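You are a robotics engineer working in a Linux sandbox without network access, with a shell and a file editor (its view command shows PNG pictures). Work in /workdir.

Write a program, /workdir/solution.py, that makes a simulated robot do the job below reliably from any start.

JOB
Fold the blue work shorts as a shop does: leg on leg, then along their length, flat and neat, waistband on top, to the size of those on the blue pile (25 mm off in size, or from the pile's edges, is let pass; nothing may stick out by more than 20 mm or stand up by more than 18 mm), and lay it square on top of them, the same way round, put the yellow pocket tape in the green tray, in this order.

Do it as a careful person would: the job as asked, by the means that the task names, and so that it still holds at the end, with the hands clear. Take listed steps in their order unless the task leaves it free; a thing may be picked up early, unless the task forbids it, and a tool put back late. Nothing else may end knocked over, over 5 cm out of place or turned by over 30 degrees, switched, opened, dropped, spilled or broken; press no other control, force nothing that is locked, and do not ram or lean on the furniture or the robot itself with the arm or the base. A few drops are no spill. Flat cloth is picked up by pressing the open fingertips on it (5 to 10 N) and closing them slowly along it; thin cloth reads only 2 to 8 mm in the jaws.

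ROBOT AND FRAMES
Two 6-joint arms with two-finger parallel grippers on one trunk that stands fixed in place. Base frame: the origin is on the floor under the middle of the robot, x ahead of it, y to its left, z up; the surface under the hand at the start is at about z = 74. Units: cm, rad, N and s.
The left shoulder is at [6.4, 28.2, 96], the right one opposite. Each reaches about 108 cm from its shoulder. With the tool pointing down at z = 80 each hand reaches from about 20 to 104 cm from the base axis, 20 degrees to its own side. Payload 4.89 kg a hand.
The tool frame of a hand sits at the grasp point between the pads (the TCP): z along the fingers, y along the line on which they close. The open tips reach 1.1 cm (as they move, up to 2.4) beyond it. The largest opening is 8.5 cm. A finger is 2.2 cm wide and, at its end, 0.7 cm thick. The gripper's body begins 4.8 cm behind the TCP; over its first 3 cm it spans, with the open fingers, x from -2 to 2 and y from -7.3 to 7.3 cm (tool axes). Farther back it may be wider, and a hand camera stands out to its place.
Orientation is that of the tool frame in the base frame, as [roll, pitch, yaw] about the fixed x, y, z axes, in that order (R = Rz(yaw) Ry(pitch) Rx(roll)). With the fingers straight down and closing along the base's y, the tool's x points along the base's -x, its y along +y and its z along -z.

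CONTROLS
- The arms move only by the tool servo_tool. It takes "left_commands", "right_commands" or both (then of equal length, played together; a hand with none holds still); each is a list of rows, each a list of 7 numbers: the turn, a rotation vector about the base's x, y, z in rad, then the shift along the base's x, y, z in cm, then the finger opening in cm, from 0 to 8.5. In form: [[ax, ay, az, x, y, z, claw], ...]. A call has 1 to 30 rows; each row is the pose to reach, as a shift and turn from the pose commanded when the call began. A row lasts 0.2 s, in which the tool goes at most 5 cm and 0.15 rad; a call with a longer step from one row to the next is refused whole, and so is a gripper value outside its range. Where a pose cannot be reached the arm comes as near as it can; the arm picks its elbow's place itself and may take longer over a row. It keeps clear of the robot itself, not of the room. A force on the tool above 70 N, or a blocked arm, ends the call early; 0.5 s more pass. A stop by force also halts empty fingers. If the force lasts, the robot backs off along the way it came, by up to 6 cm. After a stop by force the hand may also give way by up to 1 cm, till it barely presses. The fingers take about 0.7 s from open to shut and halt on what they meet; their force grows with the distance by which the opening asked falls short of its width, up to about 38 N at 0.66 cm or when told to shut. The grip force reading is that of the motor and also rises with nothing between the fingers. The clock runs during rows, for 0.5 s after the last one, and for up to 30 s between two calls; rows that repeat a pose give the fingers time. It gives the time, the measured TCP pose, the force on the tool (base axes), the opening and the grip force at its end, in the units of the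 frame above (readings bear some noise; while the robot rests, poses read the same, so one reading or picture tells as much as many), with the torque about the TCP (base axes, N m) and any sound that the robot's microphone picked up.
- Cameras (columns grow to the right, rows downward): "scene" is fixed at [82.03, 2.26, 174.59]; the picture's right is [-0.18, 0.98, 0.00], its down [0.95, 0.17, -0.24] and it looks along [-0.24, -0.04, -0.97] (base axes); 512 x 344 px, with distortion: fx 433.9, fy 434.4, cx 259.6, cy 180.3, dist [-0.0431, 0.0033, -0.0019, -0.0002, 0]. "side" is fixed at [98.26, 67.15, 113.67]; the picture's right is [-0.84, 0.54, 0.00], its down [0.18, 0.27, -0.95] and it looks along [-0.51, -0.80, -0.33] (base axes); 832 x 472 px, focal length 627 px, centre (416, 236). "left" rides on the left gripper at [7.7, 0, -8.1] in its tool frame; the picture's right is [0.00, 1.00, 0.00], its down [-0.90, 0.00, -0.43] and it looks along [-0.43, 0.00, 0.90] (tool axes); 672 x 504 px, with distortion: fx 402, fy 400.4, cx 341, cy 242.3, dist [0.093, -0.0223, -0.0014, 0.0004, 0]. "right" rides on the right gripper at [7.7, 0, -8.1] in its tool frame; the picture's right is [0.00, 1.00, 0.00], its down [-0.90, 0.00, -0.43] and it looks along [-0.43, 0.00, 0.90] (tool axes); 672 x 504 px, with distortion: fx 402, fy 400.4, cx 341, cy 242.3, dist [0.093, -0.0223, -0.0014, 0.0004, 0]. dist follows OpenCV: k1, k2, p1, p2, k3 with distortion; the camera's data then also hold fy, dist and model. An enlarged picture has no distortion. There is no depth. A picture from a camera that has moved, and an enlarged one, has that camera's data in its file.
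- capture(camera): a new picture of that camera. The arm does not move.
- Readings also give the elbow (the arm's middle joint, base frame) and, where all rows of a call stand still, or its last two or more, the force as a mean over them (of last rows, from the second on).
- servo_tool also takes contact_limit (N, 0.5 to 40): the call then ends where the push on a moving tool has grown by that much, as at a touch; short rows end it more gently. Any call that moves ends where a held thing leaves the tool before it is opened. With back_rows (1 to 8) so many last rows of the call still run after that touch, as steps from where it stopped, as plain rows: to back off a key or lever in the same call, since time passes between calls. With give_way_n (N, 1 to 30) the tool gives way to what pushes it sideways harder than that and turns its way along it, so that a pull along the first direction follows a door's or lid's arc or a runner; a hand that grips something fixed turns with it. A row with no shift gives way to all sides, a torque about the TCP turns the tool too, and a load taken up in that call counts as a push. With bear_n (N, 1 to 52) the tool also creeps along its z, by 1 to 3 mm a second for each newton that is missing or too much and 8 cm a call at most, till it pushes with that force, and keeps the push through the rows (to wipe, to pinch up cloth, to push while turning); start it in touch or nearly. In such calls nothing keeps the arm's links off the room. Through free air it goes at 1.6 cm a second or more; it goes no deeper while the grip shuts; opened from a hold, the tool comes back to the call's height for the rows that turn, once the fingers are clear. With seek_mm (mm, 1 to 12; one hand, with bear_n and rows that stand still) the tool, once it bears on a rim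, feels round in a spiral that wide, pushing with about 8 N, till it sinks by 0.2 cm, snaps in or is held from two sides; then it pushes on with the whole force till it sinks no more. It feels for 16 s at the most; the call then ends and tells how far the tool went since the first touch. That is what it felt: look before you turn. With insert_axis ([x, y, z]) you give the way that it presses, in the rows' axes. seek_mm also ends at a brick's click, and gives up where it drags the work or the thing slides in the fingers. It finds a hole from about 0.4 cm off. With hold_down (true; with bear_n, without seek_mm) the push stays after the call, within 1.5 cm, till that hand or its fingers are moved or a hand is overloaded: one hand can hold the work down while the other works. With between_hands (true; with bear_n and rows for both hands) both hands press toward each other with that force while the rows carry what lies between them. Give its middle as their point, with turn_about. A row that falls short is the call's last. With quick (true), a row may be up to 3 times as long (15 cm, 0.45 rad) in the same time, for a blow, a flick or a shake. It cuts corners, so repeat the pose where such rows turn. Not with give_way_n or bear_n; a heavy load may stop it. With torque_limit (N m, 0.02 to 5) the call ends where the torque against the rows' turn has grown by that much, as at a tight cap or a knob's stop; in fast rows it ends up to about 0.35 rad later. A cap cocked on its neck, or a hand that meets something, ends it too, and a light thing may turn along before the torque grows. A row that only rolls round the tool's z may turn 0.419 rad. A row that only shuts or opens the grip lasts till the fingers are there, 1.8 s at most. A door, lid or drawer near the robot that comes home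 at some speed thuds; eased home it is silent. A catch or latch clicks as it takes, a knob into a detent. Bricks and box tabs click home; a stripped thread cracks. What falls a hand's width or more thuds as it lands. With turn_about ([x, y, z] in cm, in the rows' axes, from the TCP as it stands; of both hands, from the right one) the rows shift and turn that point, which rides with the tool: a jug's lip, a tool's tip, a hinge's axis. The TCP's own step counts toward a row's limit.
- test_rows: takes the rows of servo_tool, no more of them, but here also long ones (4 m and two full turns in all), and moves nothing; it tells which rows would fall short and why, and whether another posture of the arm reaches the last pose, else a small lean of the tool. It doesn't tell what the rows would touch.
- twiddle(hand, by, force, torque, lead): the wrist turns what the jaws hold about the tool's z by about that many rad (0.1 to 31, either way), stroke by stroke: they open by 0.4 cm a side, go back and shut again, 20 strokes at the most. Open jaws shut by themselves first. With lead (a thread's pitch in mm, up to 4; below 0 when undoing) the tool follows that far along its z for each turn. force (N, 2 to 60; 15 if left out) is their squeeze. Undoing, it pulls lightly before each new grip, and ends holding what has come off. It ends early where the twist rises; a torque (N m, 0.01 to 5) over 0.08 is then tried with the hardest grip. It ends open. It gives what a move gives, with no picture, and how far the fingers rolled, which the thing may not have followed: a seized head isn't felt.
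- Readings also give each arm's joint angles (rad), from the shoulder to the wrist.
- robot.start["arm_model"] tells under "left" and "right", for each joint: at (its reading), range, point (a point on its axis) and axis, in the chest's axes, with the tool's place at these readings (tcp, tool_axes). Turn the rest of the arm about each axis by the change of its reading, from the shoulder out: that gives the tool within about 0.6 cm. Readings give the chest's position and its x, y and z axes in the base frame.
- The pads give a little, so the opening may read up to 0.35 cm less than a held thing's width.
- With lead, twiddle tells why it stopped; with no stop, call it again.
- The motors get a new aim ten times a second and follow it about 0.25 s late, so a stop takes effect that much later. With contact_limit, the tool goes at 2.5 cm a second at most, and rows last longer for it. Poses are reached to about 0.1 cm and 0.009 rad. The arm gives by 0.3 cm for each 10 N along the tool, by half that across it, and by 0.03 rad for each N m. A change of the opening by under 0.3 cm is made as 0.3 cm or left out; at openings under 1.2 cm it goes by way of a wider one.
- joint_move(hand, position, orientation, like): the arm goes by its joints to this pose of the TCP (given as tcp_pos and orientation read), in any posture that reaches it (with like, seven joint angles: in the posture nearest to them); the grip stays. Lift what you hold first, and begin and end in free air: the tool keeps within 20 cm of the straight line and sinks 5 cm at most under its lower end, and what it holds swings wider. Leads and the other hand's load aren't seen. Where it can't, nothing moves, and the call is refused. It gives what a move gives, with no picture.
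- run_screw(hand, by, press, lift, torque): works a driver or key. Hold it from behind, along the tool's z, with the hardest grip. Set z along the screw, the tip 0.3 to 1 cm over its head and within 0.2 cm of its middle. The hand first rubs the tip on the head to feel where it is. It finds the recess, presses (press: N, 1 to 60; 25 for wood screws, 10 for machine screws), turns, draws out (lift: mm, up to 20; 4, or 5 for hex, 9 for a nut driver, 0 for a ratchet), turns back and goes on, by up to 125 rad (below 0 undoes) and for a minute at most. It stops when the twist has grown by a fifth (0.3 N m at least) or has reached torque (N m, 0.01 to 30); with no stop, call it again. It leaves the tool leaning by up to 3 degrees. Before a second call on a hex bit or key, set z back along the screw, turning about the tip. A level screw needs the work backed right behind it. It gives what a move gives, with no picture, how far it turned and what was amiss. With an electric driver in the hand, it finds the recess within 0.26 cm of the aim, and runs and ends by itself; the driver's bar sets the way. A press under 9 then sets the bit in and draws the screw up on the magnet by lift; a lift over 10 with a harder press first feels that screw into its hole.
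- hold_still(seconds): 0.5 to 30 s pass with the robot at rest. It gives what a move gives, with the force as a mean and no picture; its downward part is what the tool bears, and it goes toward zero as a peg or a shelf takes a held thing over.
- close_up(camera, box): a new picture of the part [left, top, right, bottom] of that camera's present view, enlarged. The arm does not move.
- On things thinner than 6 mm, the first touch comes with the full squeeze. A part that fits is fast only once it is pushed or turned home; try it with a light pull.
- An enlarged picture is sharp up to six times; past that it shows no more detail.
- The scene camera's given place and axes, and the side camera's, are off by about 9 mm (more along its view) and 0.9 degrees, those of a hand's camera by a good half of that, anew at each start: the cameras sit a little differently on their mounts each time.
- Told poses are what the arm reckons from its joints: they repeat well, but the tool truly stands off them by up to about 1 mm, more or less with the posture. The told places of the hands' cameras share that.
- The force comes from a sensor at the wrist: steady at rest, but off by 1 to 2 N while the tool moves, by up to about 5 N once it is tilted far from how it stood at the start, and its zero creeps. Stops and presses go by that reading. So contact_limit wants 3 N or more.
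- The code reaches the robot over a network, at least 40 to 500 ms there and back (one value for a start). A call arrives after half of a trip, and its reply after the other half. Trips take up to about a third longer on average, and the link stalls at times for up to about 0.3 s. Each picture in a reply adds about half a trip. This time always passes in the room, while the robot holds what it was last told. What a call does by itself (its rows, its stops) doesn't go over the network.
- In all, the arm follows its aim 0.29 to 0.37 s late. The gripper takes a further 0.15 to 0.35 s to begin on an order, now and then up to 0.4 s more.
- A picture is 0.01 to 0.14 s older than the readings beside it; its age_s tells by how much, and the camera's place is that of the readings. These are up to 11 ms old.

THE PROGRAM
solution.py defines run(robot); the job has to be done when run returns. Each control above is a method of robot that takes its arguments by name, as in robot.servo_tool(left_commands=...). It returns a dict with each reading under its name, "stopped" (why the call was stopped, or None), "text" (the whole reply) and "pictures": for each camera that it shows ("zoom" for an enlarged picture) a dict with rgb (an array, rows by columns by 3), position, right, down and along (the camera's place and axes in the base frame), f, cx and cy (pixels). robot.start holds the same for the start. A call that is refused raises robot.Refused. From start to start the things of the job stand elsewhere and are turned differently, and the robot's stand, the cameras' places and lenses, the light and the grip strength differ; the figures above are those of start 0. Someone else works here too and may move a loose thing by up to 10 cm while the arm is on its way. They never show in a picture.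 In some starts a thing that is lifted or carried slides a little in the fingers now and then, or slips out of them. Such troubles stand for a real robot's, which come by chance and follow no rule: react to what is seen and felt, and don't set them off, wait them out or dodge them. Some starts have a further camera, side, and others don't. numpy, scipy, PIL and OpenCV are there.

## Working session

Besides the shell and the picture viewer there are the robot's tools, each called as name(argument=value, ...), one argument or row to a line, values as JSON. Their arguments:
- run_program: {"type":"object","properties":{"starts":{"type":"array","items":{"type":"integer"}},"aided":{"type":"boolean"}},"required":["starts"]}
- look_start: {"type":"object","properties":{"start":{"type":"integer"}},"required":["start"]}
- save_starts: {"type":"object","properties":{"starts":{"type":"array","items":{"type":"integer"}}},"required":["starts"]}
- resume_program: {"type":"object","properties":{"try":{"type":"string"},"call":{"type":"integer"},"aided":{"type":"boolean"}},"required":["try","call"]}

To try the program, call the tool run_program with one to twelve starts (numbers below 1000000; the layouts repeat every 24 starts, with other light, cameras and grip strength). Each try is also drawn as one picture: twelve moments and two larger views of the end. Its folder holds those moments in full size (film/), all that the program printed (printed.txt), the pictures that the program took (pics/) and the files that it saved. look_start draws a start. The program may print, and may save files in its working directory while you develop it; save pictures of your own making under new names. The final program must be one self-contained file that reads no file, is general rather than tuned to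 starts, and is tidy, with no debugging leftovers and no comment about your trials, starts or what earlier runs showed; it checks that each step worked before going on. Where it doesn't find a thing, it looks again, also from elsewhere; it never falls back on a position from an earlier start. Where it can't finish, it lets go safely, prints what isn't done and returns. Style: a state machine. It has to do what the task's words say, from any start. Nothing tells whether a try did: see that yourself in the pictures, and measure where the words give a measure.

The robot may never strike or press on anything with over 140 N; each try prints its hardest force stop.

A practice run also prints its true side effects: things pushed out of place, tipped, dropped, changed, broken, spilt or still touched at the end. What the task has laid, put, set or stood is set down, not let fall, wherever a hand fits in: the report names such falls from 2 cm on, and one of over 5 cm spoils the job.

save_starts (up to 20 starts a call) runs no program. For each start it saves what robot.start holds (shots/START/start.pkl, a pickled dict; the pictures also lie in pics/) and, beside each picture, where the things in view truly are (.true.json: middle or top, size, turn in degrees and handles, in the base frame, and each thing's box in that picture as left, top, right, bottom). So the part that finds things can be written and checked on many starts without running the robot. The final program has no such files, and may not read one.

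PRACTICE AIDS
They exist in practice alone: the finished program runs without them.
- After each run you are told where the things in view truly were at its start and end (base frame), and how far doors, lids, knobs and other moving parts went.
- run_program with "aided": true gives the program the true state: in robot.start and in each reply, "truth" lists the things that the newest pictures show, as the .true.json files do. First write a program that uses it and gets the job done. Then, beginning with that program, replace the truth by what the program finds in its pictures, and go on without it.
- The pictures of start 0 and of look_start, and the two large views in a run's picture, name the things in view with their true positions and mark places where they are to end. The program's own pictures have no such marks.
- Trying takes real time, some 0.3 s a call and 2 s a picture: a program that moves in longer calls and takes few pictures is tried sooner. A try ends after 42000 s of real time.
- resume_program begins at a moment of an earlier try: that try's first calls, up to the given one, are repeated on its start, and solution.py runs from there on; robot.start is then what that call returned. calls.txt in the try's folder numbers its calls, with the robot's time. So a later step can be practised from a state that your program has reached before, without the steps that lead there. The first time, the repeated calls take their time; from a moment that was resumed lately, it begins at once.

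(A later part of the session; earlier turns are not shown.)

run_program(
  starts=[305,306,308,309,310,311,312,314,318,321,328,323],
  aided=true,
)

```text
start 305: the program ran to its end; ended at 391 s after 329 calls; force stops 0; side effects: none; picture: runs/026_start305/film.png
truly, at the start (base frame, cm): blue work shorts middle [79.1, 6.2, 76.6], its own corners (two of the hem, then the upper outer ends) [[81.0, 14.0, 74.1], [83.8, -3.4, 74.1], [78.5, 7.2, 76.1], [81.4, 8.5, 76.8]], the middle of its top edge [82.4, 13.7, 76.4], 21% lying open; yellow pocket tape middle [65.0, 30.6, 75.4], turned 138.0 degrees; green tray top [55.5, -31.0, 74.4], turned -90.0 degrees; folded blue work shorts middle [76.9, -26.6, 76.4], turned -79.0 degrees; folded blue work shorts middle [76.3, -26.2, 74.8], turned -82.0 degrees; green tray middle [55.5, -31.0, 75.2], turned -90.0 degrees
truly, at the end (base frame, cm): blue work shorts middle [74.4, 19.3, 74.7], its own corners (two of the hem, then the upper outer ends) [[55.5, 3.8, 75.0], [52.5, 0.9, 75.4], [97.5, 16.6, 77.1], [97.8, 18.0, 74.2]], the middle of its top edge [96.6, 33.5, 74.8], 48% lying open; yellow pocket tape middle [53.6, -48.9, 75.4], turned 137.0 degrees; green tray top [55.5, -31.0, 74.4], turned -90.0 degrees
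doubled INSPECT C [-0.0, 1.5, 74.8] W [-0.4, 18.4, 77.1] [-0.0, 17.0, 74.2] H [-43.3, 28.0, 75.0] [-46.5, 30.6, 75.4] top 78.3 box [[-43
LIFT_HEAP: an arm fell short
LIFT_HEAP: an arm fell short
LIFT_HEAP: an arm fell short
LIFT_HEAP: an arm fell short
LIFT_HEAP: an arm fell short
LIFT_HEAP: an arm fell short
LIFT_HEAP: an arm fell short
LIFT_HEAP: an arm fell short
LIFT_HEAP: an arm fell short
LIFT_HEAP: an arm fell short
LIFT_HEAP: an arm fell short
LIFT_HEAP: an arm fell short
LIFT_HEAP: an arm fell short
LIFT_HEAP: an arm fell short
LIFT_HEAP: an arm fell short
LIFT_HEAP: an arm fell short
LIFT_HEAP: an arm fell short
Not done: fold the shorts and lay them on the pile
Not done: put the tape in the tray
SURVEY CALIBRATE PARK_TAPE PARK_TAPE PARK_TAPE INSPECT LIFT_HEAP TAKE_TAIL SPREAD INSPECT REGRIP SPREAD INSPECT LEG_ON_LEG LAY_DOUBLED CHECK_LEGS INSPECT LIFT_HEAP INSPECT LIFT_HEAP INSPECT LIFT_HEAP INSPECT LIFT_HEAP INSPECT LIFT_HEAP INSPECT LIFT_HEAP INSPECT LIFT_HEAP INSPECT LIFT_HEAP INSPECT LIFT_HEAP INSPECT LIFT_HEAP INSPECT LIFT_HEAP INSPECT LIFT_HEAP INSPECT LIFT_HEAP INSPECT LIFT_HEAP INSPECT LIFT_HEAP INSPECT LIFT_HEAP INSPECT LIFT_HEAP t 391

start 306: the program ran to its end; ended at 294 s after 186 calls; force stops 0; side effects: pocket tape on the floor; pocket tape was dropped, not set down; picture: runs/026_start306/film.png
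truly, at the start (base frame, cm): blue work shorts middle [75.4, 16.9, 76.6], its own corners (two of the hem, then the upper outer ends) [[79.0, 24.1, 74.1], [77.8, 6.5, 74.1], [75.1, 18.0, 76.1], [78.1, 18.6, 76.8]], the middle of its top edge [80.3, 23.5, 76.4], 21% lying open; yellow pocket tape middle [76.2, 41.4, 75.4], turned 150.0 degrees; green tray top [60.5, -26.0, 74.4], turned -90.0 degrees; green tray middle [60.5, -26.0, 75.2], turned -90.0 degrees
truly, at the end (base frame, cm): blue work shorts middle [83.9, -19.7, 78.1], its own corners (two of the hem, then the upper outer ends) [[85.4, -38.8, 77.9], [87.3, -37.1, 78.2], [95.5, -28.3, 78.9], [96.7, -29.2, 77.7]], the middle of its top edge [101.2, -12.2, 77.2], 31% lying open; green tray top [60.5, -26.0, 74.4], turned -90.0 degrees; green tray middle [60.5, -26.0, 75.2], turned -90.0 degrees
doubled FOLD C [0.5, 1.4, 74.1] W [-1.5, 18.2, 76.8] [-0.5, 18.5, 74.4] H [-47.2, 27.9, 74.9] [-48.7, 25.7, 75.8] top 77.9 box [[-45.
skew 1.3
FLING 1 STACK C [33.0, 1.7, 74.1] W [32.1, 17.6, 77.7] [32.6, 19.1, 74.4] H [24.3, 30.1, 75.0] [24.5, 27.6, 75.0] top 82.6 box [[8.7, 
STACK 1 SMOOTH C [27.4, 2.4, 77.3] W [24.9, 18.6, 80.0] [26.6, 20.1, 77.8] H [17.7, 31.2, 78.7] [18.9, 28.9, 79.1] top 81.1 box [[-0.7,
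SMOOTH 1 CHECK_STACK C [27.4, 2.5, 77.2] W [25.2, 19.5, 79.0] [26.6, 20.1, 77.7] H [17.6, 31.9, 77.9] [19.1, 29.8, 78.2] top 80.3 box [[-0.7,
extra 80.3 [80.2, 80.1, 80.1, 80.1, 80.1, 79.9, 79.9, 79.9, 80.0, 80.0, 80.0, 80.0]
STOW_TAPE: stopped in row 6 (right hand): the held thing left the tool; the commanded pose is now the measured one
STOW_TAPE: the tape is not in view
STOW_TAPE: the tape is not in view
STOW_TAPE: the tape is not in view
STOW_TAPE: the tape is not in view
STOW_TAPE: the tape is not in view
STOW_TAPE: the tape is not in view
Not done: put the tape in the tray
SURVEY CALIBRATE PARK_TAPE PARK_TAPE PARK_TAPE INSPECT LIFT_HEAP TAKE_TAIL SPREAD INSPECT REGRIP SPREAD INSPECT LEG_ON_LEG LAY_DOUBLED CHECK_LEGS FOLD FLING STACK SMOOTH CHECK_STACK STOW_TAPE STOW_TAPE STOW_TAPE STOW_TAPE STOW_TAPE STOW_TAPE STOW_TAPE t 294

start 308: the program ran to its end; ended at 280 s after 115 calls; force stops 0; side effects: none; picture: runs/026_start308/film.png
truly, at the start (base frame, cm): blue work shorts middle [86.5, 16.5, 76.6], its own corners (two of the hem, then the upper outer ends) [[88.7, 24.2, 74.1], [90.8, 6.7, 74.1], [85.9, 17.5, 76.1], [88.9, 18.7, 76.8]], the middle of its top edge [90.0, 23.9, 76.4], 21% lying open; yellow pocket tape middle [75.9, 34.9, 75.4], turned 129.0 degrees; green tray top [65.5, -26.0, 74.4], turned -90.0 degrees; green tray middle [65.5, -26.0, 75.2], turned -90.0 degrees; folded blue work shorts middle [89.8, -24.1, 76.4], turned -74.0 degrees; folded blue work shorts middle [88.9, -23.3, 74.8], turned -76.0 degrees
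truly, at the end (base frame, cm): blue work shorts middle [87.4, -22.1, 78.2], its own corners (two of the hem, then the upper outer ends) [[99.7, -32.9, 78.4], [98.4, -36.4, 78.0], [103.3, -23.7, 78.9], [103.0, -22.5, 77.5]], the middle of its top edge [98.1, -5.6, 77.8], 31% lying open; yellow pocket tape middle [65.5, -26.4, 75.8], turned 140.0 degrees; green tray top [65.5, -26.0, 74.4], turned -90.0 degrees; green tray middle [65.5, -26.0, 75.2], turned -90.0 degrees; folded blue work shorts middle [89.8, -24.1, 76.4], turned -74.0 degrees; folded blue work shorts middle [88.9, -23.3, 74.8], turned -76.0 degrees
doubled FOLD C [0.3, 1.2, 74.7] W [-0.1, 18.5, 76.2] [-1.2, 18.3, 74.3] H [-47.5, 25.3, 75.5] [-47.1, 29.2, 75.1] top 78.0 box [[-45.
skew 0.6
FLING 1 STACK C [33.1, 0.2, 75.5] W [33.7, 17.6, 76.5] [32.7, 17.1, 74.5] H [27.0, 25.7, 75.4] [25.2, 28.5, 75.2] top 82.5 box [[8.5, 
STACK 1 SMOOTH C [26.8, 0.5, 78.4] W [26.6, 18.3, 80.0] [26.9, 17.6, 77.7] H [20.9, 26.5, 78.7] [18.9, 29.3, 78.3] top 80.9 box [[1.3, 
SMOOTH 1 CHECK_STACK C [26.9, 0.3, 78.3] W [26.9, 18.9, 78.9] [26.9, 17.6, 77.5] H [21.0, 26.8, 78.4] [19.0, 29.5, 78.1] top 80.3 box [[1.1, 
extra 80.3 [80.4, 80.4, 80.4, 80.4, 80.4, 80.2, 80.1, 80.1, 80.1, 80.1, 80.1, 80.1]
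SURVEY CALIBRATE PARK_TAPE PARK_TAPE PARK_TAPE INSPECT LIFT_HEAP TAKE_TAIL SPREAD INSPECT REGRIP SPREAD INSPECT LEG_ON_LEG LAY_DOUBLED CHECK_LEGS FOLD FLING STACK SMOOTH CHECK_STACK STOW_TAPE CHECK_TAPE t 279

start 309: the program ran to its end; ended at 236 s after 108 calls; force stops 0; side effects: none; picture: runs/026_start309/film.png
truly, at the start (base frame, cm): blue work shorts middle [60.2, 0.4, 76.6], its own corners (two of the hem, then the upper outer ends) [[65.4, 6.6, 74.1], [60.0, -10.2, 74.1], [60.1, 1.6, 76.1], [63.2, 1.5, 76.8]], the middle of its top edge [66.5, 5.7, 76.4], 21% lying open; yellow pocket tape middle [41.1, 24.2, 75.4], turned 30.0 degrees; green tray top [40.5, -41.0, 74.4], turned -90.0 degrees; folded blue work shorts middle [69.5, -34.7, 76.4], turned -89.0 degrees; folded blue work shorts middle [68.7, -35.0, 74.8], turned -91.0 degrees; green tray middle [40.5, -41.0, 75.2], turned -90.0 degrees
truly, at the end (base frame, cm): blue work shorts middle [68.1, -33.0, 78.3], its own corners (two of the hem, then the upper outer ends) [[72.7, -45.8, 78.5], [72.9, -46.5, 77.7], [82.8, -39.2, 78.3], [75.0, -36.2, 77.7]], the middle of its top edge [78.9, -21.1, 77.3], 29% lying open; yellow pocket tape middle [40.3, -41.0, 75.8], turned 32.0 degrees; green tray top [40.5, -41.0, 74.4], turned -90.0 degrees; green tray middle [40.5, -41.0, 75.2], turned -90.0 degrees; folded blue work shorts middle [69.5, -34.7, 76.4], turned -89.0 degrees; folded blue work shorts middle [68.7, -35.0, 74.8], turned -91.0 degrees
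doubled FOLD C [1.1, 0.9, 75.1] W [0.1, 19.4, 76.4] [0.4, 17.5, 74.2] H [-42.3, 24.7, 74.8] [-45.8, 25.9, 75.9] top 77.9 box [[-43.6,
skew 1.2
FLING 1 STACK C [21.9, 2.0, 77.3] W [30.1, 18.3, 74.6] [22.1, 17.4, 77.6] H [23.2, 26.0, 77.3] [21.1, 27.1, 77.3] top 82.6 box [[8.2, 
STACK 1 SMOOTH C [22.1, 2.0, 77.3] W [26.2, 19.8, 78.5] [19.2, 17.6, 77.6] H [16.4, 26.8, 78.7] [16.6, 27.3, 77.8] top 82.6 box [[1.2, 
SMOOTH 1 CHECK_STACK C [23.2, 2.2, 77.3] W [26.7, 20.1, 78.6] [19.1, 17.5, 77.7] H [16.5, 26.7, 78.5] [16.7, 27.5, 77.7] top 80.1 box [[-0.9,
extra 80.1 [80.1, 80.0, 80.0, 80.0, 80.0, 80.0, 80.1, 80.0, 80.0, 80.0, 80.0, 80.0]
SURVEY CALIBRATE PARK_TAPE PARK_TAPE INSPECT LIFT_HEAP TAKE_TAIL SPREAD INSPECT REGRIP SPREAD INSPECT LEG_ON_LEG LAY_DOUBLED CHECK_LEGS FOLD FLING STACK SMOOTH CHECK_STACK STOW_TAPE CHECK_TAPE t 235

start 310: the program ran to its end; ended at 274 s after 122 calls; force stops 0; side effects: none; picture: runs/026_start310/film.png
truly, at the start (base frame, cm): blue work shorts middle [84.6, 5.6, 76.6], its own corners (two of the hem, then the upper outer ends) [[87.8, 13.0, 74.1], [87.5, -4.6, 74.1], [84.2, 6.7, 76.1], [87.2, 7.5, 76.8]], the middle of its top edge [89.1, 12.5, 76.4], 21% lying open; yellow pocket tape middle [61.1, 31.7, 75.4], turned 104.0 degrees; green tray top [60.5, -31.0, 74.4], turned -90.0 degrees; green tray middle [60.5, -31.0, 75.2], turned -90.0 degrees; folded blue work shorts middle [84.5, -25.3, 76.4], turned -84.0 degrees; folded blue work shorts middle [83.8, -25.1, 74.8], turned -87.0 degrees
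truly, at the end (base frame, cm): blue work shorts middle [82.5, -23.7, 78.1], its own corners (two of the hem, then the upper outer ends) [[88.7, -40.8, 78.6], [89.4, -39.2, 78.0], [97.1, -27.6, 79.5], [98.4, -25.9, 77.5]], the middle of its top edge [96.7, -9.6, 78.3], 31% lying open; yellow pocket tape middle [60.6, -31.2, 75.8], turned 90.0 degrees; green tray top [60.5, -31.0, 74.4], turned -90.0 degrees; green tray middle [60.5, -31.0, 75.2], turned -90.0 degrees; folded blue work shorts middle [84.5, -25.3, 76.4], turned -84.0 degrees; folded blue work shorts middle [83.8, -25.1, 74.8], turned -87.0 degrees
PARK_TAPE: the tape is not in the fingers
doubled FOLD C [0.1, 0.8, 75.2] W [-0.8, 18.4, 77.1] [0.4, 16.8, 74.5] H [-46.2, 27.0, 74.1] [-47.2, 27.9, 77.0] top 78.3 box [[-45.6
skew 1.3
FLING 1 STACK C [33.3, 0.3, 75.2] W [33.5, 17.5, 77.3] [33.5, 16.1, 74.5] H [23.4, 29.8, 76.3] [22.6, 28.3, 74.8] top 83.2 box [[8.1, 
STACK 1 SMOOTH C [27.2, 1.0, 78.3] W [26.0, 18.1, 80.8] [27.7, 17.2, 77.9] H [16.3, 30.7, 78.9] [17.1, 29.8, 78.0] top 81.3 box [[0.9, 
SMOOTH 1 CHECK_STACK C [27.2, 0.9, 78.3] W [25.9, 18.9, 79.5] [27.3, 17.3, 77.5] H [16.4, 31.2, 78.6] [17.2, 29.7, 77.9] top 80.1 box [[0.7, 
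extra 80.1 [80.1, 80.1, 80.1, 80.1, 80.1, 80.1, 80.1, 80.1, 80.1, 80.1, 79.9, 79.9]
SURVEY CALIBRATE PARK_TAPE PARK_TAPE PARK_TAPE PARK_TAPE INSPECT LIFT_HEAP TAKE_TAIL SPREAD INSPECT REGRIP SPREAD INSPECT LEG_ON_LEG LAY_DOUBLED CHECK_LEGS FOLD FLING STACK SMOOTH CHECK_STACK STOW_TAPE CHECK_TAPE t 274

start 311: the program ran to its end; ended at 412 s after 174 calls; force stops 0; side effects: none; picture: runs/026_start311/film.png
truly, at the start (base frame, cm): blue work shorts middle [89.9, -2.8, 76.6], its own corners (two of the hem, then the upper outer ends) [[94.7, 3.7, 74.1], [90.5, -13.4, 74.1], [89.8, -1.7, 76.1], [92.9, -1.6, 76.8]], the middle of its top edge [95.8, 2.9, 76.4], 21% lying open; yellow pocket tape middle [77.0, 24.3, 75.4], turned 86.0 degrees; green tray top [65.5, -41.0, 74.4], turned -90.0 degrees; green tray middle [65.5, -41.0, 75.2], turned -90.0 degrees; folded blue work shorts middle [91.0, -40.9, 76.4], turned -66.0 degrees; folded blue work shorts middle [89.3, -39.7, 74.8], turned -69.0 degrees
truly, at the end (base frame, cm): blue work shorts middle [88.2, -39.8, 78.1], its own corners (two of the hem, then the upper outer ends) [[99.5, -52.3, 77.4], [100.0, -51.1, 77.7], [102.9, -40.5, 79.0], [104.3, -39.2, 77.6]], the middle of its top edge [98.1, -22.7, 77.7], 31% lying open; yellow pocket tape middle [65.5, -41.0, 75.8], turned 87.0 degrees; green tray top [65.5, -41.0, 74.4], turned -90.0 degrees; green tray middle [65.5, -41.0, 75.2], turned -90.0 degrees; folded blue work shorts middle [91.0, -40.9, 76.4], turned -66.0 degrees; folded blue work shorts middle [89.3, -39.7, 74.8], turned -69.0 degrees
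PARK_TAPE: stopped in row 5 (left hand): the held thing left the tool; the commanded pose is now the measured one
PARK_TAPE: stopped in row 6 (right hand): the held thing left the tool; the commanded pose is now the measured one
PARK_TAPE: the tape is not in the fingers
doubled FOLD C [0.1, 0.4, 74.8] W [-1.4, 18.2, 76.7] [-0.3, 17.7, 74.3] H [-43.0, 25.8, 76.3] [-47.0, 25.9, 76.1] top 77.9 box [[-44.
skew 1.2
FLING 1 STACK C [33.8, 1.8, 75.0] W [31.8, 18.6, 77.8] [32.7, 18.9, 74.7] H [23.5, 27.3, 76.0] [24.1, 26.7, 75.5] top 83.1 box [[8.4, 
STACK 1 SMOOTH C [27.6, 2.0, 77.9] W [24.4, 19.1, 80.3] [26.6, 19.5, 78.0] H [17.1, 29.0, 77.5] [17.9, 28.7, 77.9] top 81.1 box [[0.5, 
SMOOTH 1 CHECK_STACK C [27.6, 1.9, 77.7] W [24.7, 19.9, 79.7] [26.6, 19.5, 77.8] H [17.0, 29.5, 77.5] [17.9, 28.7, 77.7] top 80.4 box [[0.5, 
extra 80.4 [80.4, 80.4, 80.4, 80.3, 80.1, 80.1, 80.1, 80.1, 80.1, 80.1, 80.1, 80.1]
SURVEY CALIBRATE PARK_TAPE PARK_TAPE PARK_TAPE PARK_TAPE PARK_TAPE PARK_TAPE INSPECT LIFT_HEAP TAKE_TAIL SPREAD INSPECT REGRIP SPREAD INSPECT REGRIP SPREAD INSPECT REGRIP LIFT_HEAP TAKE_TAIL SPREAD INSPECT REGRIP SPREAD INSPECT LEG_ON_LEG LAY_DOUBLED CHECK_LEGS FOLD FLING STACK SMOOTH CHECK_STACK STOW_TAPE CHECK_TAPE t 412

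start 312: the program ran to its end; ended at 234 s after 115 calls; force stops 0; side effects: none; picture: runs/026_start312/film.png
truly, at the start (base frame, cm): blue work shorts middle [87.1, 3.3, 76.6], its own corners (two of the hem, then the upper outer ends) [[87.8, 11.4, 74.1], [93.0, -5.5, 74.1], [86.3, 4.2, 76.1], [89.0, 5.9, 76.8]], the middle of its top edge [89.2, 11.3, 76.4], 21% lying open; yellow pocket tape middle [68.9, 24.9, 75.4], turned 175.0 degrees; green tray top [60.5, -36.0, 74.4], turned -90.0 degrees; green tray middle [60.5, -36.0, 75.2], turned -90.0 degrees; folded blue work shorts middle [84.9, -32.7, 76.4], turned -85.0 degrees; folded blue work shorts middle [84.2, -32.6, 74.8], turned -88.0 degrees
truly, at the end (base frame, cm): blue work shorts middle [83.1, -31.0, 78.1], its own corners (two of the hem, then the upper outer ends) [[89.1, -46.8, 77.6], [93.0, -42.9, 78.5], [96.4, -36.3, 79.1], [98.3, -35.8, 77.6]], the middle of its top edge [97.6, -18.3, 77.7], 31% lying open; yellow pocket tape middle [60.4, -36.1, 75.8], turned 178.0 degrees; green tray top [60.5, -36.0, 74.4], turned -90.0 degrees; green tray middle [60.5, -36.0, 75.2], turned -90.0 degrees; folded blue work shorts middle [84.9, -32.7, 76.4], turned -85.0 degrees; folded blue work shorts middle [84.2, -32.6, 74.8], turned -88.0 degrees
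doubled FOLD C [0.4, 0.7, 74.7] W [-1.7, 19.2, 76.7] [0.2, 17.9, 74.5] H [-43.4, 29.4, 75.8] [-47.9, 25.4, 76.0] top 77.5 box [[-46.5
skew 0.4
FLING 1 STACK C [33.3, 1.7, 74.8] W [32.0, 19.2, 78.0] [33.2, 18.8, 74.7] H [23.2, 28.8, 75.5] [26.8, 24.2, 74.5] top 82.6 box [[7.9, 
STACK 1 SMOOTH C [27.1, 2.0, 77.7] W [24.4, 19.8, 80.1] [26.8, 19.6, 77.9] H [16.4, 29.8, 78.1] [20.8, 26.0, 78.7] top 80.6 box [[0.3, 
SMOOTH 1 CHECK_STACK C [27.1, 2.0, 77.7] W [24.6, 19.9, 79.8] [26.8, 19.6, 77.9] H [16.6, 29.9, 77.6] [20.8, 26.3, 78.5] top 80.5 box [[0.2, 
extra 80.5 [80.5, 80.5, 80.5, 80.5, 80.5, 80.2, 80.2, 80.2, 79.9, 79.9, 79.9, 79.9]
SURVEY CALIBRATE PARK_TAPE PARK_TAPE PARK_TAPE INSPECT LIFT_HEAP TAKE_TAIL SPREAD INSPECT REGRIP SPREAD INSPECT LEG_ON_LEG LAY_DOUBLED CHECK_LEGS FOLD FLING STACK SMOOTH CHECK_STACK STOW_TAPE CHECK_TAPE t 234

start 314: the program ran to its end; ended at 268 s after 125 calls; force stops 0; side effects: none; picture: runs/026_start314/film.png
truly, at the start (base frame, cm): blue work shorts middle [91.5, 17.5, 76.6], its own corners (two of the hem, then the upper outer ends) [[93.6, 25.3, 74.1], [95.9, 7.8, 74.1], [90.9, 18.5, 76.1], [93.8, 19.7, 76.8]], the middle of its top edge [94.9, 24.9, 76.4], 21% lying open; yellow pocket tape middle [86.3, 52.1, 75.4], turned -92.0 degrees; green tray top [70.5, -26.0, 74.4], turned -90.0 degrees; green tray middle [70.5, -26.0, 75.2], turned -90.0 degrees
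truly, at the end (base frame, cm): blue work shorts middle [91.1, -20.9, 78.2], its own corners (two of the hem, then the upper outer ends) [[102.4, -35.3, 78.4], [103.6, -31.3, 78.4], [104.6, -23.2, 79.4], [106.2, -23.8, 77.9]], the middle of its top edge [102.5, -6.3, 77.4], 30% lying open; yellow pocket tape middle [70.5, -25.9, 75.8], turned -86.0 degrees; green tray top [70.5, -26.0, 74.4], turned -90.0 degrees; green tray middle [70.5, -26.0, 75.2], turned -90.0 degrees; folded blue work shorts middle [93.7, -22.2, 76.4], turned -73.0 degrees; folded blue work shorts middle [92.7, -21.4, 74.8], turned -76.0 degrees
doubled FOLD C [0.3, 1.8, 74.1] W [-3.1, 18.6, 76.7] [-1.2, 19.3, 74.5] H [-40.1, 26.5, 65.1] [-43.3, 23.4, 64.2] top 77.5 box [[-41.
skew 1.8
FLING 1 STACK C [32.4, 2.2, 74.2] W [31.0, 18.1, 78.7] [31.3, 19.6, 74.7] H [24.9, 29.5, 75.5] [26.1, 24.9, 74.5] top 82.7 box [[8.6, 
STACK 1 SMOOTH C [26.9, 2.8, 77.4] W [23.7, 18.9, 80.5] [25.4, 20.5, 78.0] H [18.3, 30.4, 78.5] [20.6, 27.0, 78.5] top 81.1 box [[1.0, 
SMOOTH 1 CHECK_STACK C [26.9, 2.7, 77.4] W [23.8, 19.4, 79.9] [25.4, 20.5, 77.9] H [18.3, 30.4, 78.4] [20.6, 27.0, 78.4] top 80.3 box [[1.0, 
extra 80.3 [80.3, 80.3, 80.3, 80.3, 80.2, 80.2, 80.2, 80.2, 80.2, 80.1, 80.1, 80.1]
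STOW_TAPE: stopped in row 5 (right hand): the held thing left the tool; the commanded pose is now the measured one
SURVEY CALIBRATE PARK_TAPE PARK_TAPE PARK_TAPE INSPECT LIFT_HEAP TAKE_TAIL SPREAD INSPECT REGRIP SPREAD INSPECT LEG_ON_LEG LAY_DOUBLED CHECK_LEGS FOLD FLING STACK SMOOTH CHECK_STACK STOW_TAPE STOW_TAPE CHECK_TAPE t 268

start 318: the program ran to its end; ended at 245 s after 108 calls; force stops 0; side effects: none; picture: runs/026_start318/film.png
truly, at the start (base frame, cm): blue work shorts middle [46.7, 5.7, 76.6], its own corners (two of the hem, then the upper outer ends) [[48.0, 13.7, 74.1], [52.0, -3.4, 74.1], [46.0, 6.7, 76.1], [48.8, 8.2, 76.8]], the middle of its top edge [49.4, 13.5, 76.4], 21% lying open; yellow pocket tape middle [48.3, 32.2, 75.4], turned -77.0 degrees; green tray top [30.5, -31.0, 74.4], turned -90.0 degrees; folded blue work shorts middle [58.4, -33.8, 76.4], turned -78.0 degrees; folded blue work shorts middle [57.9, -33.3, 74.8], turned -81.0 degrees; green tray middle [30.5, -31.0, 75.2], turned -90.0 degrees
truly, at the end (base frame, cm): blue work shorts middle [56.3, -32.6, 78.1], its own corners (two of the hem, then the upper outer ends) [[67.3, -47.2, 79.1], [67.2, -46.6, 77.3], [70.7, -35.2, 79.6], [71.8, -34.3, 77.9]], the middle of its top edge [68.1, -17.2, 78.0], 31% lying open; yellow pocket tape middle [30.0, -30.9, 75.8], turned -83.0 degrees; green tray top [30.5, -31.0, 74.4], turned -90.0 degrees; green tray middle [30.5, -31.0, 75.2], turned -90.0 degrees; folded blue work shorts middle [58.4, -33.8, 76.4], turned -78.0 degrees; folded blue work shorts middle [57.9, -33.3, 74.8], turned -81.0 degrees
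doubled FOLD C [0.0, 0.8, 75.1] W [-1.3, 19.0, 77.5] [-0.6, 17.9, 74.7] H [-47.4, 29.3, 74.3] [-48.1, 27.2, 76.1] top 78.0 box [[-46.
skew 0.7
FLING 1 STACK C [32.7, 0.8, 75.2] W [32.6, 18.5, 77.4] [32.4, 17.8, 74.5] H [27.2, 29.7, 75.8] [25.9, 27.1, 74.2] top 82.4 box [[8.1, 
STACK 1 SMOOTH C [26.2, 1.0, 78.5] W [25.1, 18.9, 80.5] [26.6, 18.3, 78.1] H [19.9, 30.1, 79.7] [19.9, 29.5, 77.5] top 80.9 box [[0.5, 
SMOOTH 1 CHECK_STACK C [26.2, 1.0, 78.2] W [25.3, 19.0, 79.6] [26.6, 18.4, 78.0] H [19.9, 30.2, 79.1] [19.8, 29.7, 77.3] top 80.1 box [[0.4, 
extra 80.1 [80.1, 80.1, 80.1, 80.0, 80.0, 80.0, 80.0, 80.0, 80.0, 80.0, 80.0, 80.0]
SURVEY CALIBRATE PARK_TAPE PARK_TAPE INSPECT LIFT_HEAP TAKE_TAIL SPREAD INSPECT REGRIP SPREAD INSPECT LEG_ON_LEG LAY_DOUBLED CHECK_LEGS FOLD FLING STACK SMOOTH CHECK_STACK STOW_TAPE CHECK_TAPE t 245

start 321: the program ran to its end; ended at 245 s after 122 calls; force stops 0; side effects: none; picture: runs/026_start321/film.png
truly, at the start (base frame, cm): blue work shorts middle [77.6, -0.5, 76.6], its own corners (two of the hem, then the upper outer ends) [[79.9, 7.2, 74.1], [81.6, -10.4, 74.1], [77.0, 0.5, 76.1], [80.0, 1.6, 76.8]], the middle of its top edge [81.3, 6.8, 76.4], 21% lying open; yellow pocket tape middle [63.4, 34.0, 75.4], turned -91.0 degrees; green tray top [65.5, -36.0, 74.4], turned -90.0 degrees; green tray middle [65.5, -36.0, 75.2], turned -90.0 degrees; folded blue work shorts middle [87.7, -30.8, 76.4], turned -79.0 degrees
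truly, at the end (base frame, cm): blue work shorts middle [85.6, -29.2, 78.2], its own corners (two of the hem, then the upper outer ends) [[94.6, -46.4, 77.7], [95.8, -44.6, 77.9], [99.7, -32.8, 79.0], [101.7, -30.3, 77.9]], the middle of its top edge [96.5, -16.7, 77.8], 30% lying open; yellow pocket tape middle [65.2, -36.3, 75.8], turned -89.0 degrees; green tray top [65.1, -36.1, 74.4], turned -88.0 degrees; green tray middle [65.1, -36.1, 75.2], turned -88.0 degrees; folded blue work shorts middle [87.7, -30.8, 76.4], turned -79.0 degrees; folded blue work shorts middle [87.1, -30.3, 74.8], turned -82.0 degrees
PARK_TAPE: stopped in row 6 (right hand): the held thing left the tool; the commanded pose is now the measured one
doubled FOLD C [-1.2, 3.0, 74.6] W [-1.2, 18.5, 76.9] [0.1, 16.8, 74.5] H [-47.1, 28.2, 74.1] [-47.9, 26.3, 77.6] top 78.9 box [[-44.
skew 1.4
FLING 1 STACK C [31.2, 3.1, 75.7] W [32.1, 18.3, 77.3] [33.6, 16.7, 74.8] H [24.8, 30.4, 75.8] [24.5, 28.4, 75.1] top 82.6 box [[8.7, 
STACK 1 SMOOTH C [24.9, 3.4, 77.9] W [24.9, 19.0, 80.2] [27.5, 17.5, 78.2] H [17.5, 31.7, 78.5] [19.2, 30.0, 78.3] top 81.0 box [[1.2, 
SMOOTH 1 CHECK_STACK C [25.0, 3.3, 77.9] W [25.2, 19.6, 79.1] [27.6, 17.5, 77.9] H [17.8, 31.9, 77.9] [19.2, 30.4, 77.9] top 80.5 box [[1.3, 
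extra 80.5 [80.5, 80.5, 80.5, 80.5, 80.5, 80.2, 80.2, 80.2, 80.2, 80.2, 80.2, 80.2]
SURVEY CALIBRATE PARK_TAPE PARK_TAPE PARK_TAPE PARK_TAPE INSPECT LIFT_HEAP TAKE_TAIL SPREAD INSPECT REGRIP SPREAD INSPECT LEG_ON_LEG LAY_DOUBLED CHECK_LEGS FOLD FLING STACK SMOOTH CHECK_STACK STOW_TAPE CHECK_TAPE t 245

start 328: the program ran to its end; ended at 239 s after 115 calls; force stops 0; side effects: none; picture: runs/026_start328/film.png
truly, at the start (base frame, cm): blue work shorts middle [74.3, 0.9, 76.6], its own corners (two of the hem, then the upper outer ends) [[78.2, 7.9, 74.1], [76.1, -9.6, 74.1], [74.0, 2.0, 76.1], [77.1, 2.5, 76.8]], the middle of its top edge [79.4, 7.3, 76.4], 21% lying open; yellow pocket tape middle [67.5, 37.9, 75.4], turned 29.0 degrees; green tray top [60.5, -41.0, 74.4], turned -90.0 degrees; green tray middle [60.5, -41.0, 75.2], turned -90.0 degrees; folded blue work shorts middle [87.1, -42.5, 76.4], turned -106.0 degrees
truly, at the end (base frame, cm): blue work shorts middle [85.5, -39.9, 78.1], its own corners (two of the hem, then the upper outer ends) [[88.4, -56.8, 78.5], [88.2, -54.5, 77.6], [97.6, -49.8, 79.0], [98.1, -49.7, 77.5]], the middle of its top edge [104.3, -34.0, 77.4], 31% lying open; yellow pocket tape middle [60.4, -40.9, 75.8], turned 30.0 degrees; green tray top [60.5, -41.0, 74.4], turned -90.0 degrees; green tray middle [60.5, -41.0, 75.2], turned -90.0 degrees; folded blue work shorts middle [87.1, -42.5, 76.4], turned -106.0 degrees; folded blue work shorts middle [87.3, -41.4, 74.8], turned -109.0 degrees
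doubled FOLD C [0.3, 1.4, 74.2] W [-0.6, 18.1, 76.7] [-0.5, 18.0, 74.2] H [-46.1, 28.9, 74.2] [-48.0, 27.3, 75.0] top 78.2 box [[-43.
skew 0.6
FLING 1 STACK C [29.7, 1.2, 76.8] W [29.0, 17.5, 79.6] [28.7, 18.0, 77.0] H [19.8, 28.5, 78.4] [18.3, 26.6, 77.7] top 83.1 box [[6.2, 
STACK 1 SMOOTH C [28.0, 2.6, 77.6] W [25.7, 19.1, 80.5] [26.3, 19.5, 77.6] H [18.9, 28.9, 78.4] [18.2, 26.7, 77.7] top 81.2 box [[-0.5,
SMOOTH 1 CHECK_STACK C [27.9, 2.7, 77.4] W [25.8, 19.7, 79.6] [26.3, 19.5, 77.5] H [19.0, 29.0, 78.5] [18.2, 26.8, 77.6] top 80.2 box [[-0.5,
extra 80.2 [80.2, 80.1, 80.1, 80.1, 80.1, 79.9, 79.9, 79.9, 79.9, 79.9, 79.9, 79.9]
SURVEY CALIBRATE PARK_TAPE PARK_TAPE PARK_TAPE INSPECT LIFT_HEAP TAKE_TAIL SPREAD INSPECT REGRIP SPREAD INSPECT LEG_ON_LEG LAY_DOUBLED CHECK_LEGS FOLD FLING STACK SMOOTH CHECK_STACK STOW_TAPE CHECK_TAPE t 239

start 323: the program ran to its end; ended at 243 s after 112 calls; force stops 0; side effects: none; picture: runs/026_start323/film.png
truly, at the start (base frame, cm): blue work shorts middle [58.1, 1.4, 76.6], its own corners (two of the hem, then the upper outer ends) [[62.0, 8.4, 74.1], [59.9, -9.1, 74.1], [57.8, 2.5, 76.1], [60.9, 3.0, 76.8]], the middle of its top edge [63.2, 7.8, 76.4], 21% lying open; yellow pocket tape middle [53.1, 22.7, 75.4], turned -170.0 degrees; green tray top [40.5, -41.0, 74.4], turned -90.0 degrees; folded blue work shorts middle [65.3, -42.7, 76.4], turned -85.0 degrees; folded blue work shorts middle [64.6, -42.6, 74.8], turned -87.0 degrees; green tray middle [40.5, -41.0, 75.2], turned -90.0 degrees
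truly, at the end (base frame, cm): blue work shorts middle [63.8, -40.9, 78.1], its own corners (two of the hem, then the upper outer ends) [[70.3, -56.4, 78.2], [72.6, -53.9, 77.4], [77.9, -46.2, 79.1], [79.1, -46.3, 77.8]], the middle of its top edge [78.7, -29.4, 77.3], 30% lying open; yellow pocket tape middle [40.3, -41.1, 75.8], turned -170.0 degrees; green tray top [40.5, -41.0, 74.4], turned -90.0 degrees; green tray middle [40.5, -41.0, 75.2], turned -90.0 degrees; folded blue work shorts middle [65.4, -42.7, 76.4], turned -85.0 degrees; folded blue work shorts middle [64.7, -42.6, 74.8], turned -87.0 degrees
PARK_TAPE: the tape is not in the fingers
doubled FOLD C [0.8, 1.1, 74.3] W [-0.5, 18.0, 76.8] [0.3, 18.2, 74.5] H [-44.8, 28.9, 74.2] [-48.1, 26.4, 75.9] top 78.0 box [[-45.8
skew 0.6
FLING 1 STACK C [33.2, 2.5, 74.1] W [32.7, 18.3, 77.0] [32.7, 19.2, 74.8] H [24.6, 28.8, 76.4] [25.5, 25.7, 74.6] top 82.7 box [[7.6, 
STACK 1 SMOOTH C [28.0, 3.4, 77.2] W [25.5, 19.2, 80.2] [26.8, 20.2, 78.0] H [17.5, 29.7, 79.2] [19.7, 27.2, 77.5] top 81.1 box [[0.8, 
SMOOTH 1 CHECK_STACK C [28.0, 3.4, 77.3] W [25.7, 19.9, 79.7] [26.8, 20.3, 77.9] H [17.1, 29.6, 78.2] [19.7, 27.3, 77.4] top 80.2 box [[0.9, 
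extra 80.2 [80.2, 80.2, 80.2, 80.2, 80.2, 80.2, 80.2, 80.2, 79.8]
SURVEY CALIBRATE PARK_TAPE PARK_TAPE PARK_TAPE INSPECT LIFT_HEAP TAKE_TAIL SPREAD INSPECT REGRIP SPREAD INSPECT LEG_ON_LEG LAY_DOUBLED CHECK_LEGS FOLD FLING STACK SMOOTH CHECK_STACK STOW_TAPE CHECK_TAPE t 243
```

```bash
cd /workdir/runs; grep -n "==\|TROUBLE" 026_start305/log.txt | sed -n 1,40p | tr '\n' ' '; echo; awk '/== CHECK_LEGS/{f=1} f' 026_start305/log.txt | grep -v "^       own" | head -60 | cut -c1-330
```

```text
1:== SURVEY 10:== CALIBRATE 21:== PARK_TAPE 37:== PARK_TAPE 53:== PARK_TAPE 54:== INSPECT 60:== LIFT_HEAP 67:== TAKE_TAIL 79:== SPREAD 88:== INSPECT 94:== REGRIP 101:== SPREAD 110:== INSPECT 116:== LEG_ON_LEG 123:== LAY_DOUBLED 138:== CHECK_LEGS 150:== INSPECT 176:== LIFT_HEAP 180:TROUBLE Trouble('an arm fell short') 181:== trouble 184:== INSPECT 210:== LIFT_HEAP 214:TROUBLE Trouble('an arm fell short') 215:== trouble 218:== INSPECT 244:== LIFT_HEAP 248:TROUBLE Trouble('an arm fell short') 249:== trouble 252:== INSPECT 278:== LIFT_HEAP 282:TROUBLE Trouble('an arm fell short') 283:== trouble 286:== INSPECT 312:== LIFT_HEAP 316:TROUBLE Trouble('an arm fell short') 317:== trouble 320:== INSPECT 346:== LIFT_HEAP 350:TROUBLE Trouble('an arm fell short') 351:== trouble 
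== CHECK_LEGS
  #69 rows 11 wall 2978 t 155.5  L [92.8 43.8 88.1] F[ 0.2 -1.4 -1. ] o2.64 R [66.4 29.7 83.3] F[ 0.2 -0.4  0.5] o2.59
     ! right hand out of reach, approached as far as the arm can: row 3 (row 3: the arm would meet the other arm; short by 2.5 cm and 0.0 rad)
  #70 rows 9 wall 2982 t 157.4  L [92.8 43.7 88.1] F[ 0.1 -0.8 -1.1] o8.52 R [66.3 29.5 83.4] F[ 0.2 -0.8  0.6] o8.52
     ! right hand out of reach, approached as far as the arm can: row 1 (row 1: the arm would meet the other arm; short by 4.1 cm and 0.0 rad)
  #71 capture left CHECK_LEGS
  #72 capture right CHECK_LEGS
doubled [96.5 35. ] 4.395131929874421 C [-0.0, 1.5, 74.8] W [-0.4, 18.4, 77.1] [-0.0, 17.0, 74.2] H [-43.3, 28.0, 75.0] [-46.5, 30.6, 75.4] top 78.3 box [[-43.8, 4.5], [-46.5, 30.6], [-0.4, 18.4], [-0.1, 0.5]] twist {'left': 1.7763568394002505e-15, 'right': 3.552713678800501e-15}
lacks 0.7937672138214111 beyond (4.094574451446533, array([99.2, 12.2])) pile [ 60.2 -13.9] 10.568695491472226
  #73 capture side CHECK_LEGS
== INSPECT
  #74 rows 8 wall 2995 t 160.4  L [92.8 43.7 88.1] F[ 0.1 -1.  -0.9] o8.52 R [66.3 29.5 83.4] F[ 0.3 -0.6  0.4] o8.52
     ! right hand out of reach, approached as far as the arm can: row 1 (row 1: the arm would meet the other arm; short by 4.2 cm and 0.0 rad)
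  #75 rows 8 wall 2998 t 161.5  L [92.8 43.7 88.1] F[ 0.2 -1.4 -1.1] o8.52 R [66.3 29.5 83.4] F[ 0.2 -0.8  0.5] o8.52
     ! right hand out of reach, approached as far as the arm can: row 1 (row 1: the arm would meet the other arm; short by 4.2 cm and 0.0 rad)
  #76 capture left INSPECT
  #77 capture right INSPECT
  #78 rows 8 wall 3007 t 163.6  L [92.8 43.7 88.1] F[ 0.2 -1.  -1. ] o8.52 R [66.3 29.5 83.4] F[ 0.1 -0.6  0.4] o8.52
     ! right hand out of reach, approached as far as the arm can: row 1 (row 1: the arm would meet the other arm; short by 4.2 cm and 0.0 rad)
  #79 rows 8 wall 3009 t 164.7  L [92.8 43.7 88.1] F[ 0.2 -1.  -1.1] o8.52 R [66.3 29.5 83.4] F[ 0.2 -0.6  0.7] o8.52
     ! right hand out of reach, approached as far as the arm can: row 1 (row 1: the arm would meet the other arm; short by 4.2 cm and 0.0 rad)
  #80 capture left INSPECT
  #81 capture right INSPECT
  #82 rows 9 wall 3017 t 166.7  L [92.8 43.7 88.1] F[ 0.3 -0.6 -1. ] o8.52 R [66.3 29.5 83.4] F[ 0.2 -0.8  0.6] o8.52
     ! right hand out of reach, approached as far as the arm can: row 1 (row 1: the arm would meet the other arm; short by 4.2 cm and 0.0 rad)
  #83 rows 9 wall 3020 t 167.8  L [92.8 43.7 88.1] F[ 0.2 -1.  -1.1] o8.52 R [66.3 29.5 83.4] F[ 0.3 -0.7  0.5] o8.52
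     ! right hand out of reach, approached as far as the arm can: row 1 (row 1: the arm would meet the other arm; short by 4.2 cm and 0.0 rad)
  #84 capture left INSPECT
  #85 capture right INSPECT
area 798.75 seam (array([83.7, 13.8]), -9.94767171041621, array([55.3, 18.7]), 28.800000000000008, [[1.2, -6.2, -12.3], [-10.2, -14.8, -17.0]], 'band', 4.0) lay None
== LIFT_HEAP
  #86 rows 14 wall 3030 t 170.5  L [92.8 43.7 88.1] F[ 0.2 -1.3 -1. ] o8.52 R [66.3 29.5 83.4] F[ 0.2 -0.8  0.5] o8.52
     ! right hand out of reach, approached as far as the arm can: row 1 (row 1: the arm would meet the other arm; short by 4.2 cm and 0.0 rad)
TROUBLE Trouble('an arm fell short')
== trouble
  #87 capture scene trouble
  #88 capture side trouble
== INSPECT
  #89 rows 8 wall 3039 t 173.1  L [92.8 43.7 88.1] F[ 0.2 -0.8 -1.2] o4.51 R [66.3 29.5 83.4] F[ 0.1 -0.7  0.6] o8.52
     ! right hand out of reach, approached as far as the arm can: row 1 (row 1: the arm would meet the other arm; short by 4.2 cm and 0.0 rad)
  #90 rows 8 wall 3043 t 174.9  L [92.8 43.7 88.1] F[ 0.4 -1.  -1.2] o8.52 R [66.3 29.5 83.4] F[ 0.3 -0.7  0.4] o8.52
     ! right hand out of reach, approached as far as the arm can: row 1 (row 1: the arm would meet the other arm; short by 4.2 cm and 0.0 rad)
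  #91 capture left INSPECT
  #92 capture right INSPECT
  #93 rows 8 wall 3052 t 176.9  L [92.8 43.7 88.1] F[ 0.2 -1.  -0.9] o8.52 R [66.3 29.5 83.4] F[ 0.2 -0.7  0.5] o8.52
     ! right hand out of reach, approached as far as the arm can: row 1 (row 1: the arm would meet the other arm; short by 4.2 cm and 0.0 rad)
  #94 rows 8 wall 3056 t 178.0  L [92.8 43.7 88.1] F[ 0.1 -0.9 -1.3] o8.52 R [66.3 29.5 83.4] F[ 0.3 -0.7  0.6] o8.52
     ! right hand out of reach, approached as far as the arm can: row 1 (row 1: the arm would meet the other arm; short by 4.2 cm and 0.0 rad)
  #95 capture left INSPECT
  #96 capture right INSPECT
  #97 rows 9 wall 3064 t 180.1  L [92.8 43.7 88.1] F[ 0.2 -0.8 -1.2] o8.52 R [66.3 29.5 83.4] F[ 0.1 -0.7  0.4] o8.52
     ! right hand out of reach, approached as far as the arm can: row 1 (row 1: the arm would meet the other arm; short by 4.2 cm and 0.0 rad)
  #98 rows 9 wall 3068 t 181.2  L [92.8 43.7 88.1] F[ 0.4 -0.9 -1.3] o8.52 R [66.3 29.5 83.4] F[ 0.4 -0.5  0.5] o8.52
     ! right hand out of reach, approached as far as the arm can: row 1 (row 1: the arm would meet the other arm; short by 4.2 cm and 0.0 rad)
  #99 capture left INSPECT
  #100 capture right INSPECT
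area 798.3125 seam (array([83.7, 13.8]), -9.94767171041621, array([55.3, 18.7]), 28.800000000000008, [[1.2, -6.2, -12.3], [-10.2, -14.8, -17.0]], 'band', 4.0) lay None
== LIFT_HEAP
  #101 rows 14 wall 3078 t 183.8  L [92.8 43.7 88.1] F[ 0.4 -0.9 -1. ] o8.52 R [66.3 29.5 83.4] F[ 0.1 -0.7  0.5] o8.52
     ! right hand out of reach, approached as far as the arm can: row 1 (row 1: the arm would meet the other arm; short by 4.2 cm and 0.0 rad)
```

```bash
cd /workdir/runs; awk '/== STOW_TAPE/{f=1} f' 026_start306/log.txt | grep -v "^       own" | head -30 | cut -c1-330; echo; awk '/== STOW_TAPE/{f=1} f' 026_start314/log.txt | grep -v "^       own" | head -40 | cut -c1-330; grep -h "^mount" 026_start306/log.txt 026_start305/log.txt
```

```text
== STOW_TAPE
  #104 rows 5 wall 4666 t 221.8  R [ 64.6 -26.4  99.7] F[-0.7  0.7  0.7] o8.52
  #105 capture right STOW_TAPE
  #106 rows 4 wall 4672 t 223.6  R [ 62.7 -46.4  97.7] F[-0.4  1.3  0.5] o8.52
  #107 capture right STOW_TAPE
  #108 rows 4 wall 4679 t 225.4  L [ 44.  46. 116.] F[ 0.5  0.  -0.4] o8.52 R [ 58.7 -45.3  81. ] F[ 0.4 -0.2  0.7] o8.52
  #109 rows 5 wall 4685 t 227.9  R [ 58.8 -45.3  76.5] F[0.4 0.  0.7] o8.52
  #110 rows 1 wall 4694 t 229.9  R [ 58.8 -45.4  76.5] F[ 0.3 -0.5  0.6] o5.76
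  #111 rows 9 wall 4699 t 231.5 stopped in row 6 (right hand): the held thing left the tool; the commanded pose is now the measured one R [ 59.5 -36.5  80.7] F[ 0.3 -0.6  0.8] o3.84
     ! heard: thud
     ! stopped in row 6 (right hand): the held thing left the tool; the commanded pose is now the measured one
TROUBLE Trouble('stopped in row 6 (right hand): the held thing left the tool; the commanded pose is now the measured one')
== trouble
  #112 capture scene trouble
  #113 capture side trouble
== STOW_TAPE
  #114 rows 5 wall 4710 t 234.1  R [ 64.9 -25.6  99.7] F[-0.4  0.9  0.7] o8.52
     ! heard: thud
  #115 capture right STOW_TAPE
  #116 rows 4 wall 4715 t 235.9  R [ 62.9 -46.7  97.7] F[-0.6  0.8  0.4] o8.52
  #117 capture right STOW_TAPE
  #118 rows 4 wall 4722 t 237.6  R [ 62.9 -46.6 123.7] F[-0.3  0.9  0.2] o8.52
  #119 capture right STOW_TAPE
  #120 rows 7 wall 4729 t 240.0  R [ 57.3  10.4 124.8] F[ 1.5 -0.7 -0.1] o8.52
  #121 capture right STOW_TAPE
  #122 rows 5 wall 4736 t 242.0  R [ 66.8 -22.8 131.6] F[0.1 0.2 1. ] o8.52
  #123 capture right STOW_TAPE
TROUBLE Trouble('the tape is not in view')
== trouble
  #124 capture scene trouble

== STOW_TAPE
  #104 rows 5 wall 4780 t 237.2  R [ 74.6 -26.4  99.7] F[ 0.3 -0.6 -1. ] o8.53
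  #105 capture right STOW_TAPE
  #106 rows 3 wall 4786 t 239.0  R [ 72.8 -45.6  97.6] F[ 0.2 -0.9 -0.5] o8.53
  #107 capture right STOW_TAPE
  #108 rows 4 wall 4793 t 241.1  L [ 43.9  46.  116. ] F[ 0.2  0.  -0.7] o8.53 R [ 68.5 -44.5  81.1] F[-0.1 -0.2 -0.5] o8.53
  #109 rows 5 wall 4797 t 243.8  R [ 68.4 -44.5  76.5] F[ 0.2 -0.1 -0.1] o8.53
  #110 rows 1 wall 4801 t 245.4  R [ 68.4 -44.5  76.5] F[ 0.2 -0.5  0.5] o5.00
  #111 rows 9 wall 4805 t 247.1 stopped in row 5 (right hand): the held thing left the tool; the commanded pose is now the measured one R [ 68.8 -40.6  80.7] F[ 0.  -0.2 -0.4] o3.82
     ! stopped in row 5 (right hand): the held thing left the tool; the commanded pose is now the measured one
TROUBLE Trouble('stopped in row 5 (right hand): the held thing left the tool; the commanded pose is now the measured one')
== trouble
  #112 capture scene trouble
  #113 capture side trouble
== STOW_TAPE
  #114 rows 5 wall 4814 t 250.2  R [ 74.8 -25.8  99.7] F[-0.3 -0.8 -0.4] o8.50
  #115 capture right STOW_TAPE
  #116 rows 4 wall 4820 t 252.4  R [ 72.7 -45.7  97.6] F[-0.4 -0.6 -0.5] o8.50
  #117 capture right STOW_TAPE
  #118 rows 4 wall 4826 t 254.6  L [ 44.  46. 116.] F[ 0.3  0.4 -0.2] o8.53 R [ 69.  -43.9  81.1] F[ 0.   0.  -0.1] o8.50
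  #119 rows 5 wall 4831 t 257.2  R [ 69.1 -44.1  76.5] F[-0.1  0.   0. ] o8.50
  #120 rows 1 wall 4834 t 258.9  R [ 69.1 -44.1  76.5] F[-0.2 -0.3  0.2] o5.08
  #121 rows 9 wall 4842 t 261.5  R [ 70.4 -26.   80.7] F[ 0.1 -0.3 -1.3] o5.08
  #122 rows 8 wall 4849 t 264.2 stopped in row 8 (right hand): the force on the tool changed by as much as was asked; the commanded pose now l R [ 70.4 -26.   76.9] F[ 0.8 -0.1  0.5] o5.08
  #123 rows 6 wall 4854 t 266.2  R [ 70.5 -26.   83. ] F[-0.2 -0.4 -0.7] o6.48
== CHECK_TAPE
  #124 rows 4 wall 4858 t 267.8  R [ 74.8 -25.8  97.7] F[-0.5 -0.9 -0.7] o8.53
  #125 capture right CHECK_TAPE
mount {'left': [0.65, 0.19, 0.26, 0.08, 0.21, 0.12], 'right': [0.04, 0.15, 0.21, 0.41, -0.02, -0.03]} pile [74.4 -3.9] -11.970207654780438 tray [ 60.4 -26. ] 90.0 tape [76.3 41.2] table [83.   3.8] 0.0 [30.8 55. ]
mount {'left': [-0.08, -0.25, -0.19, -0.18, 0.29, -0.14], 'right': [0.21, 0.27, 0.1, 0.18, 0.1, 0.08]} pile [ 60.2 -13.9] 10.568695491472226 tray [ 55.4 -31. ] 90.0 tape [65.1 30.7] table [78.4 -1.1] -0.45835113525390625 [30.8 54.5]
```

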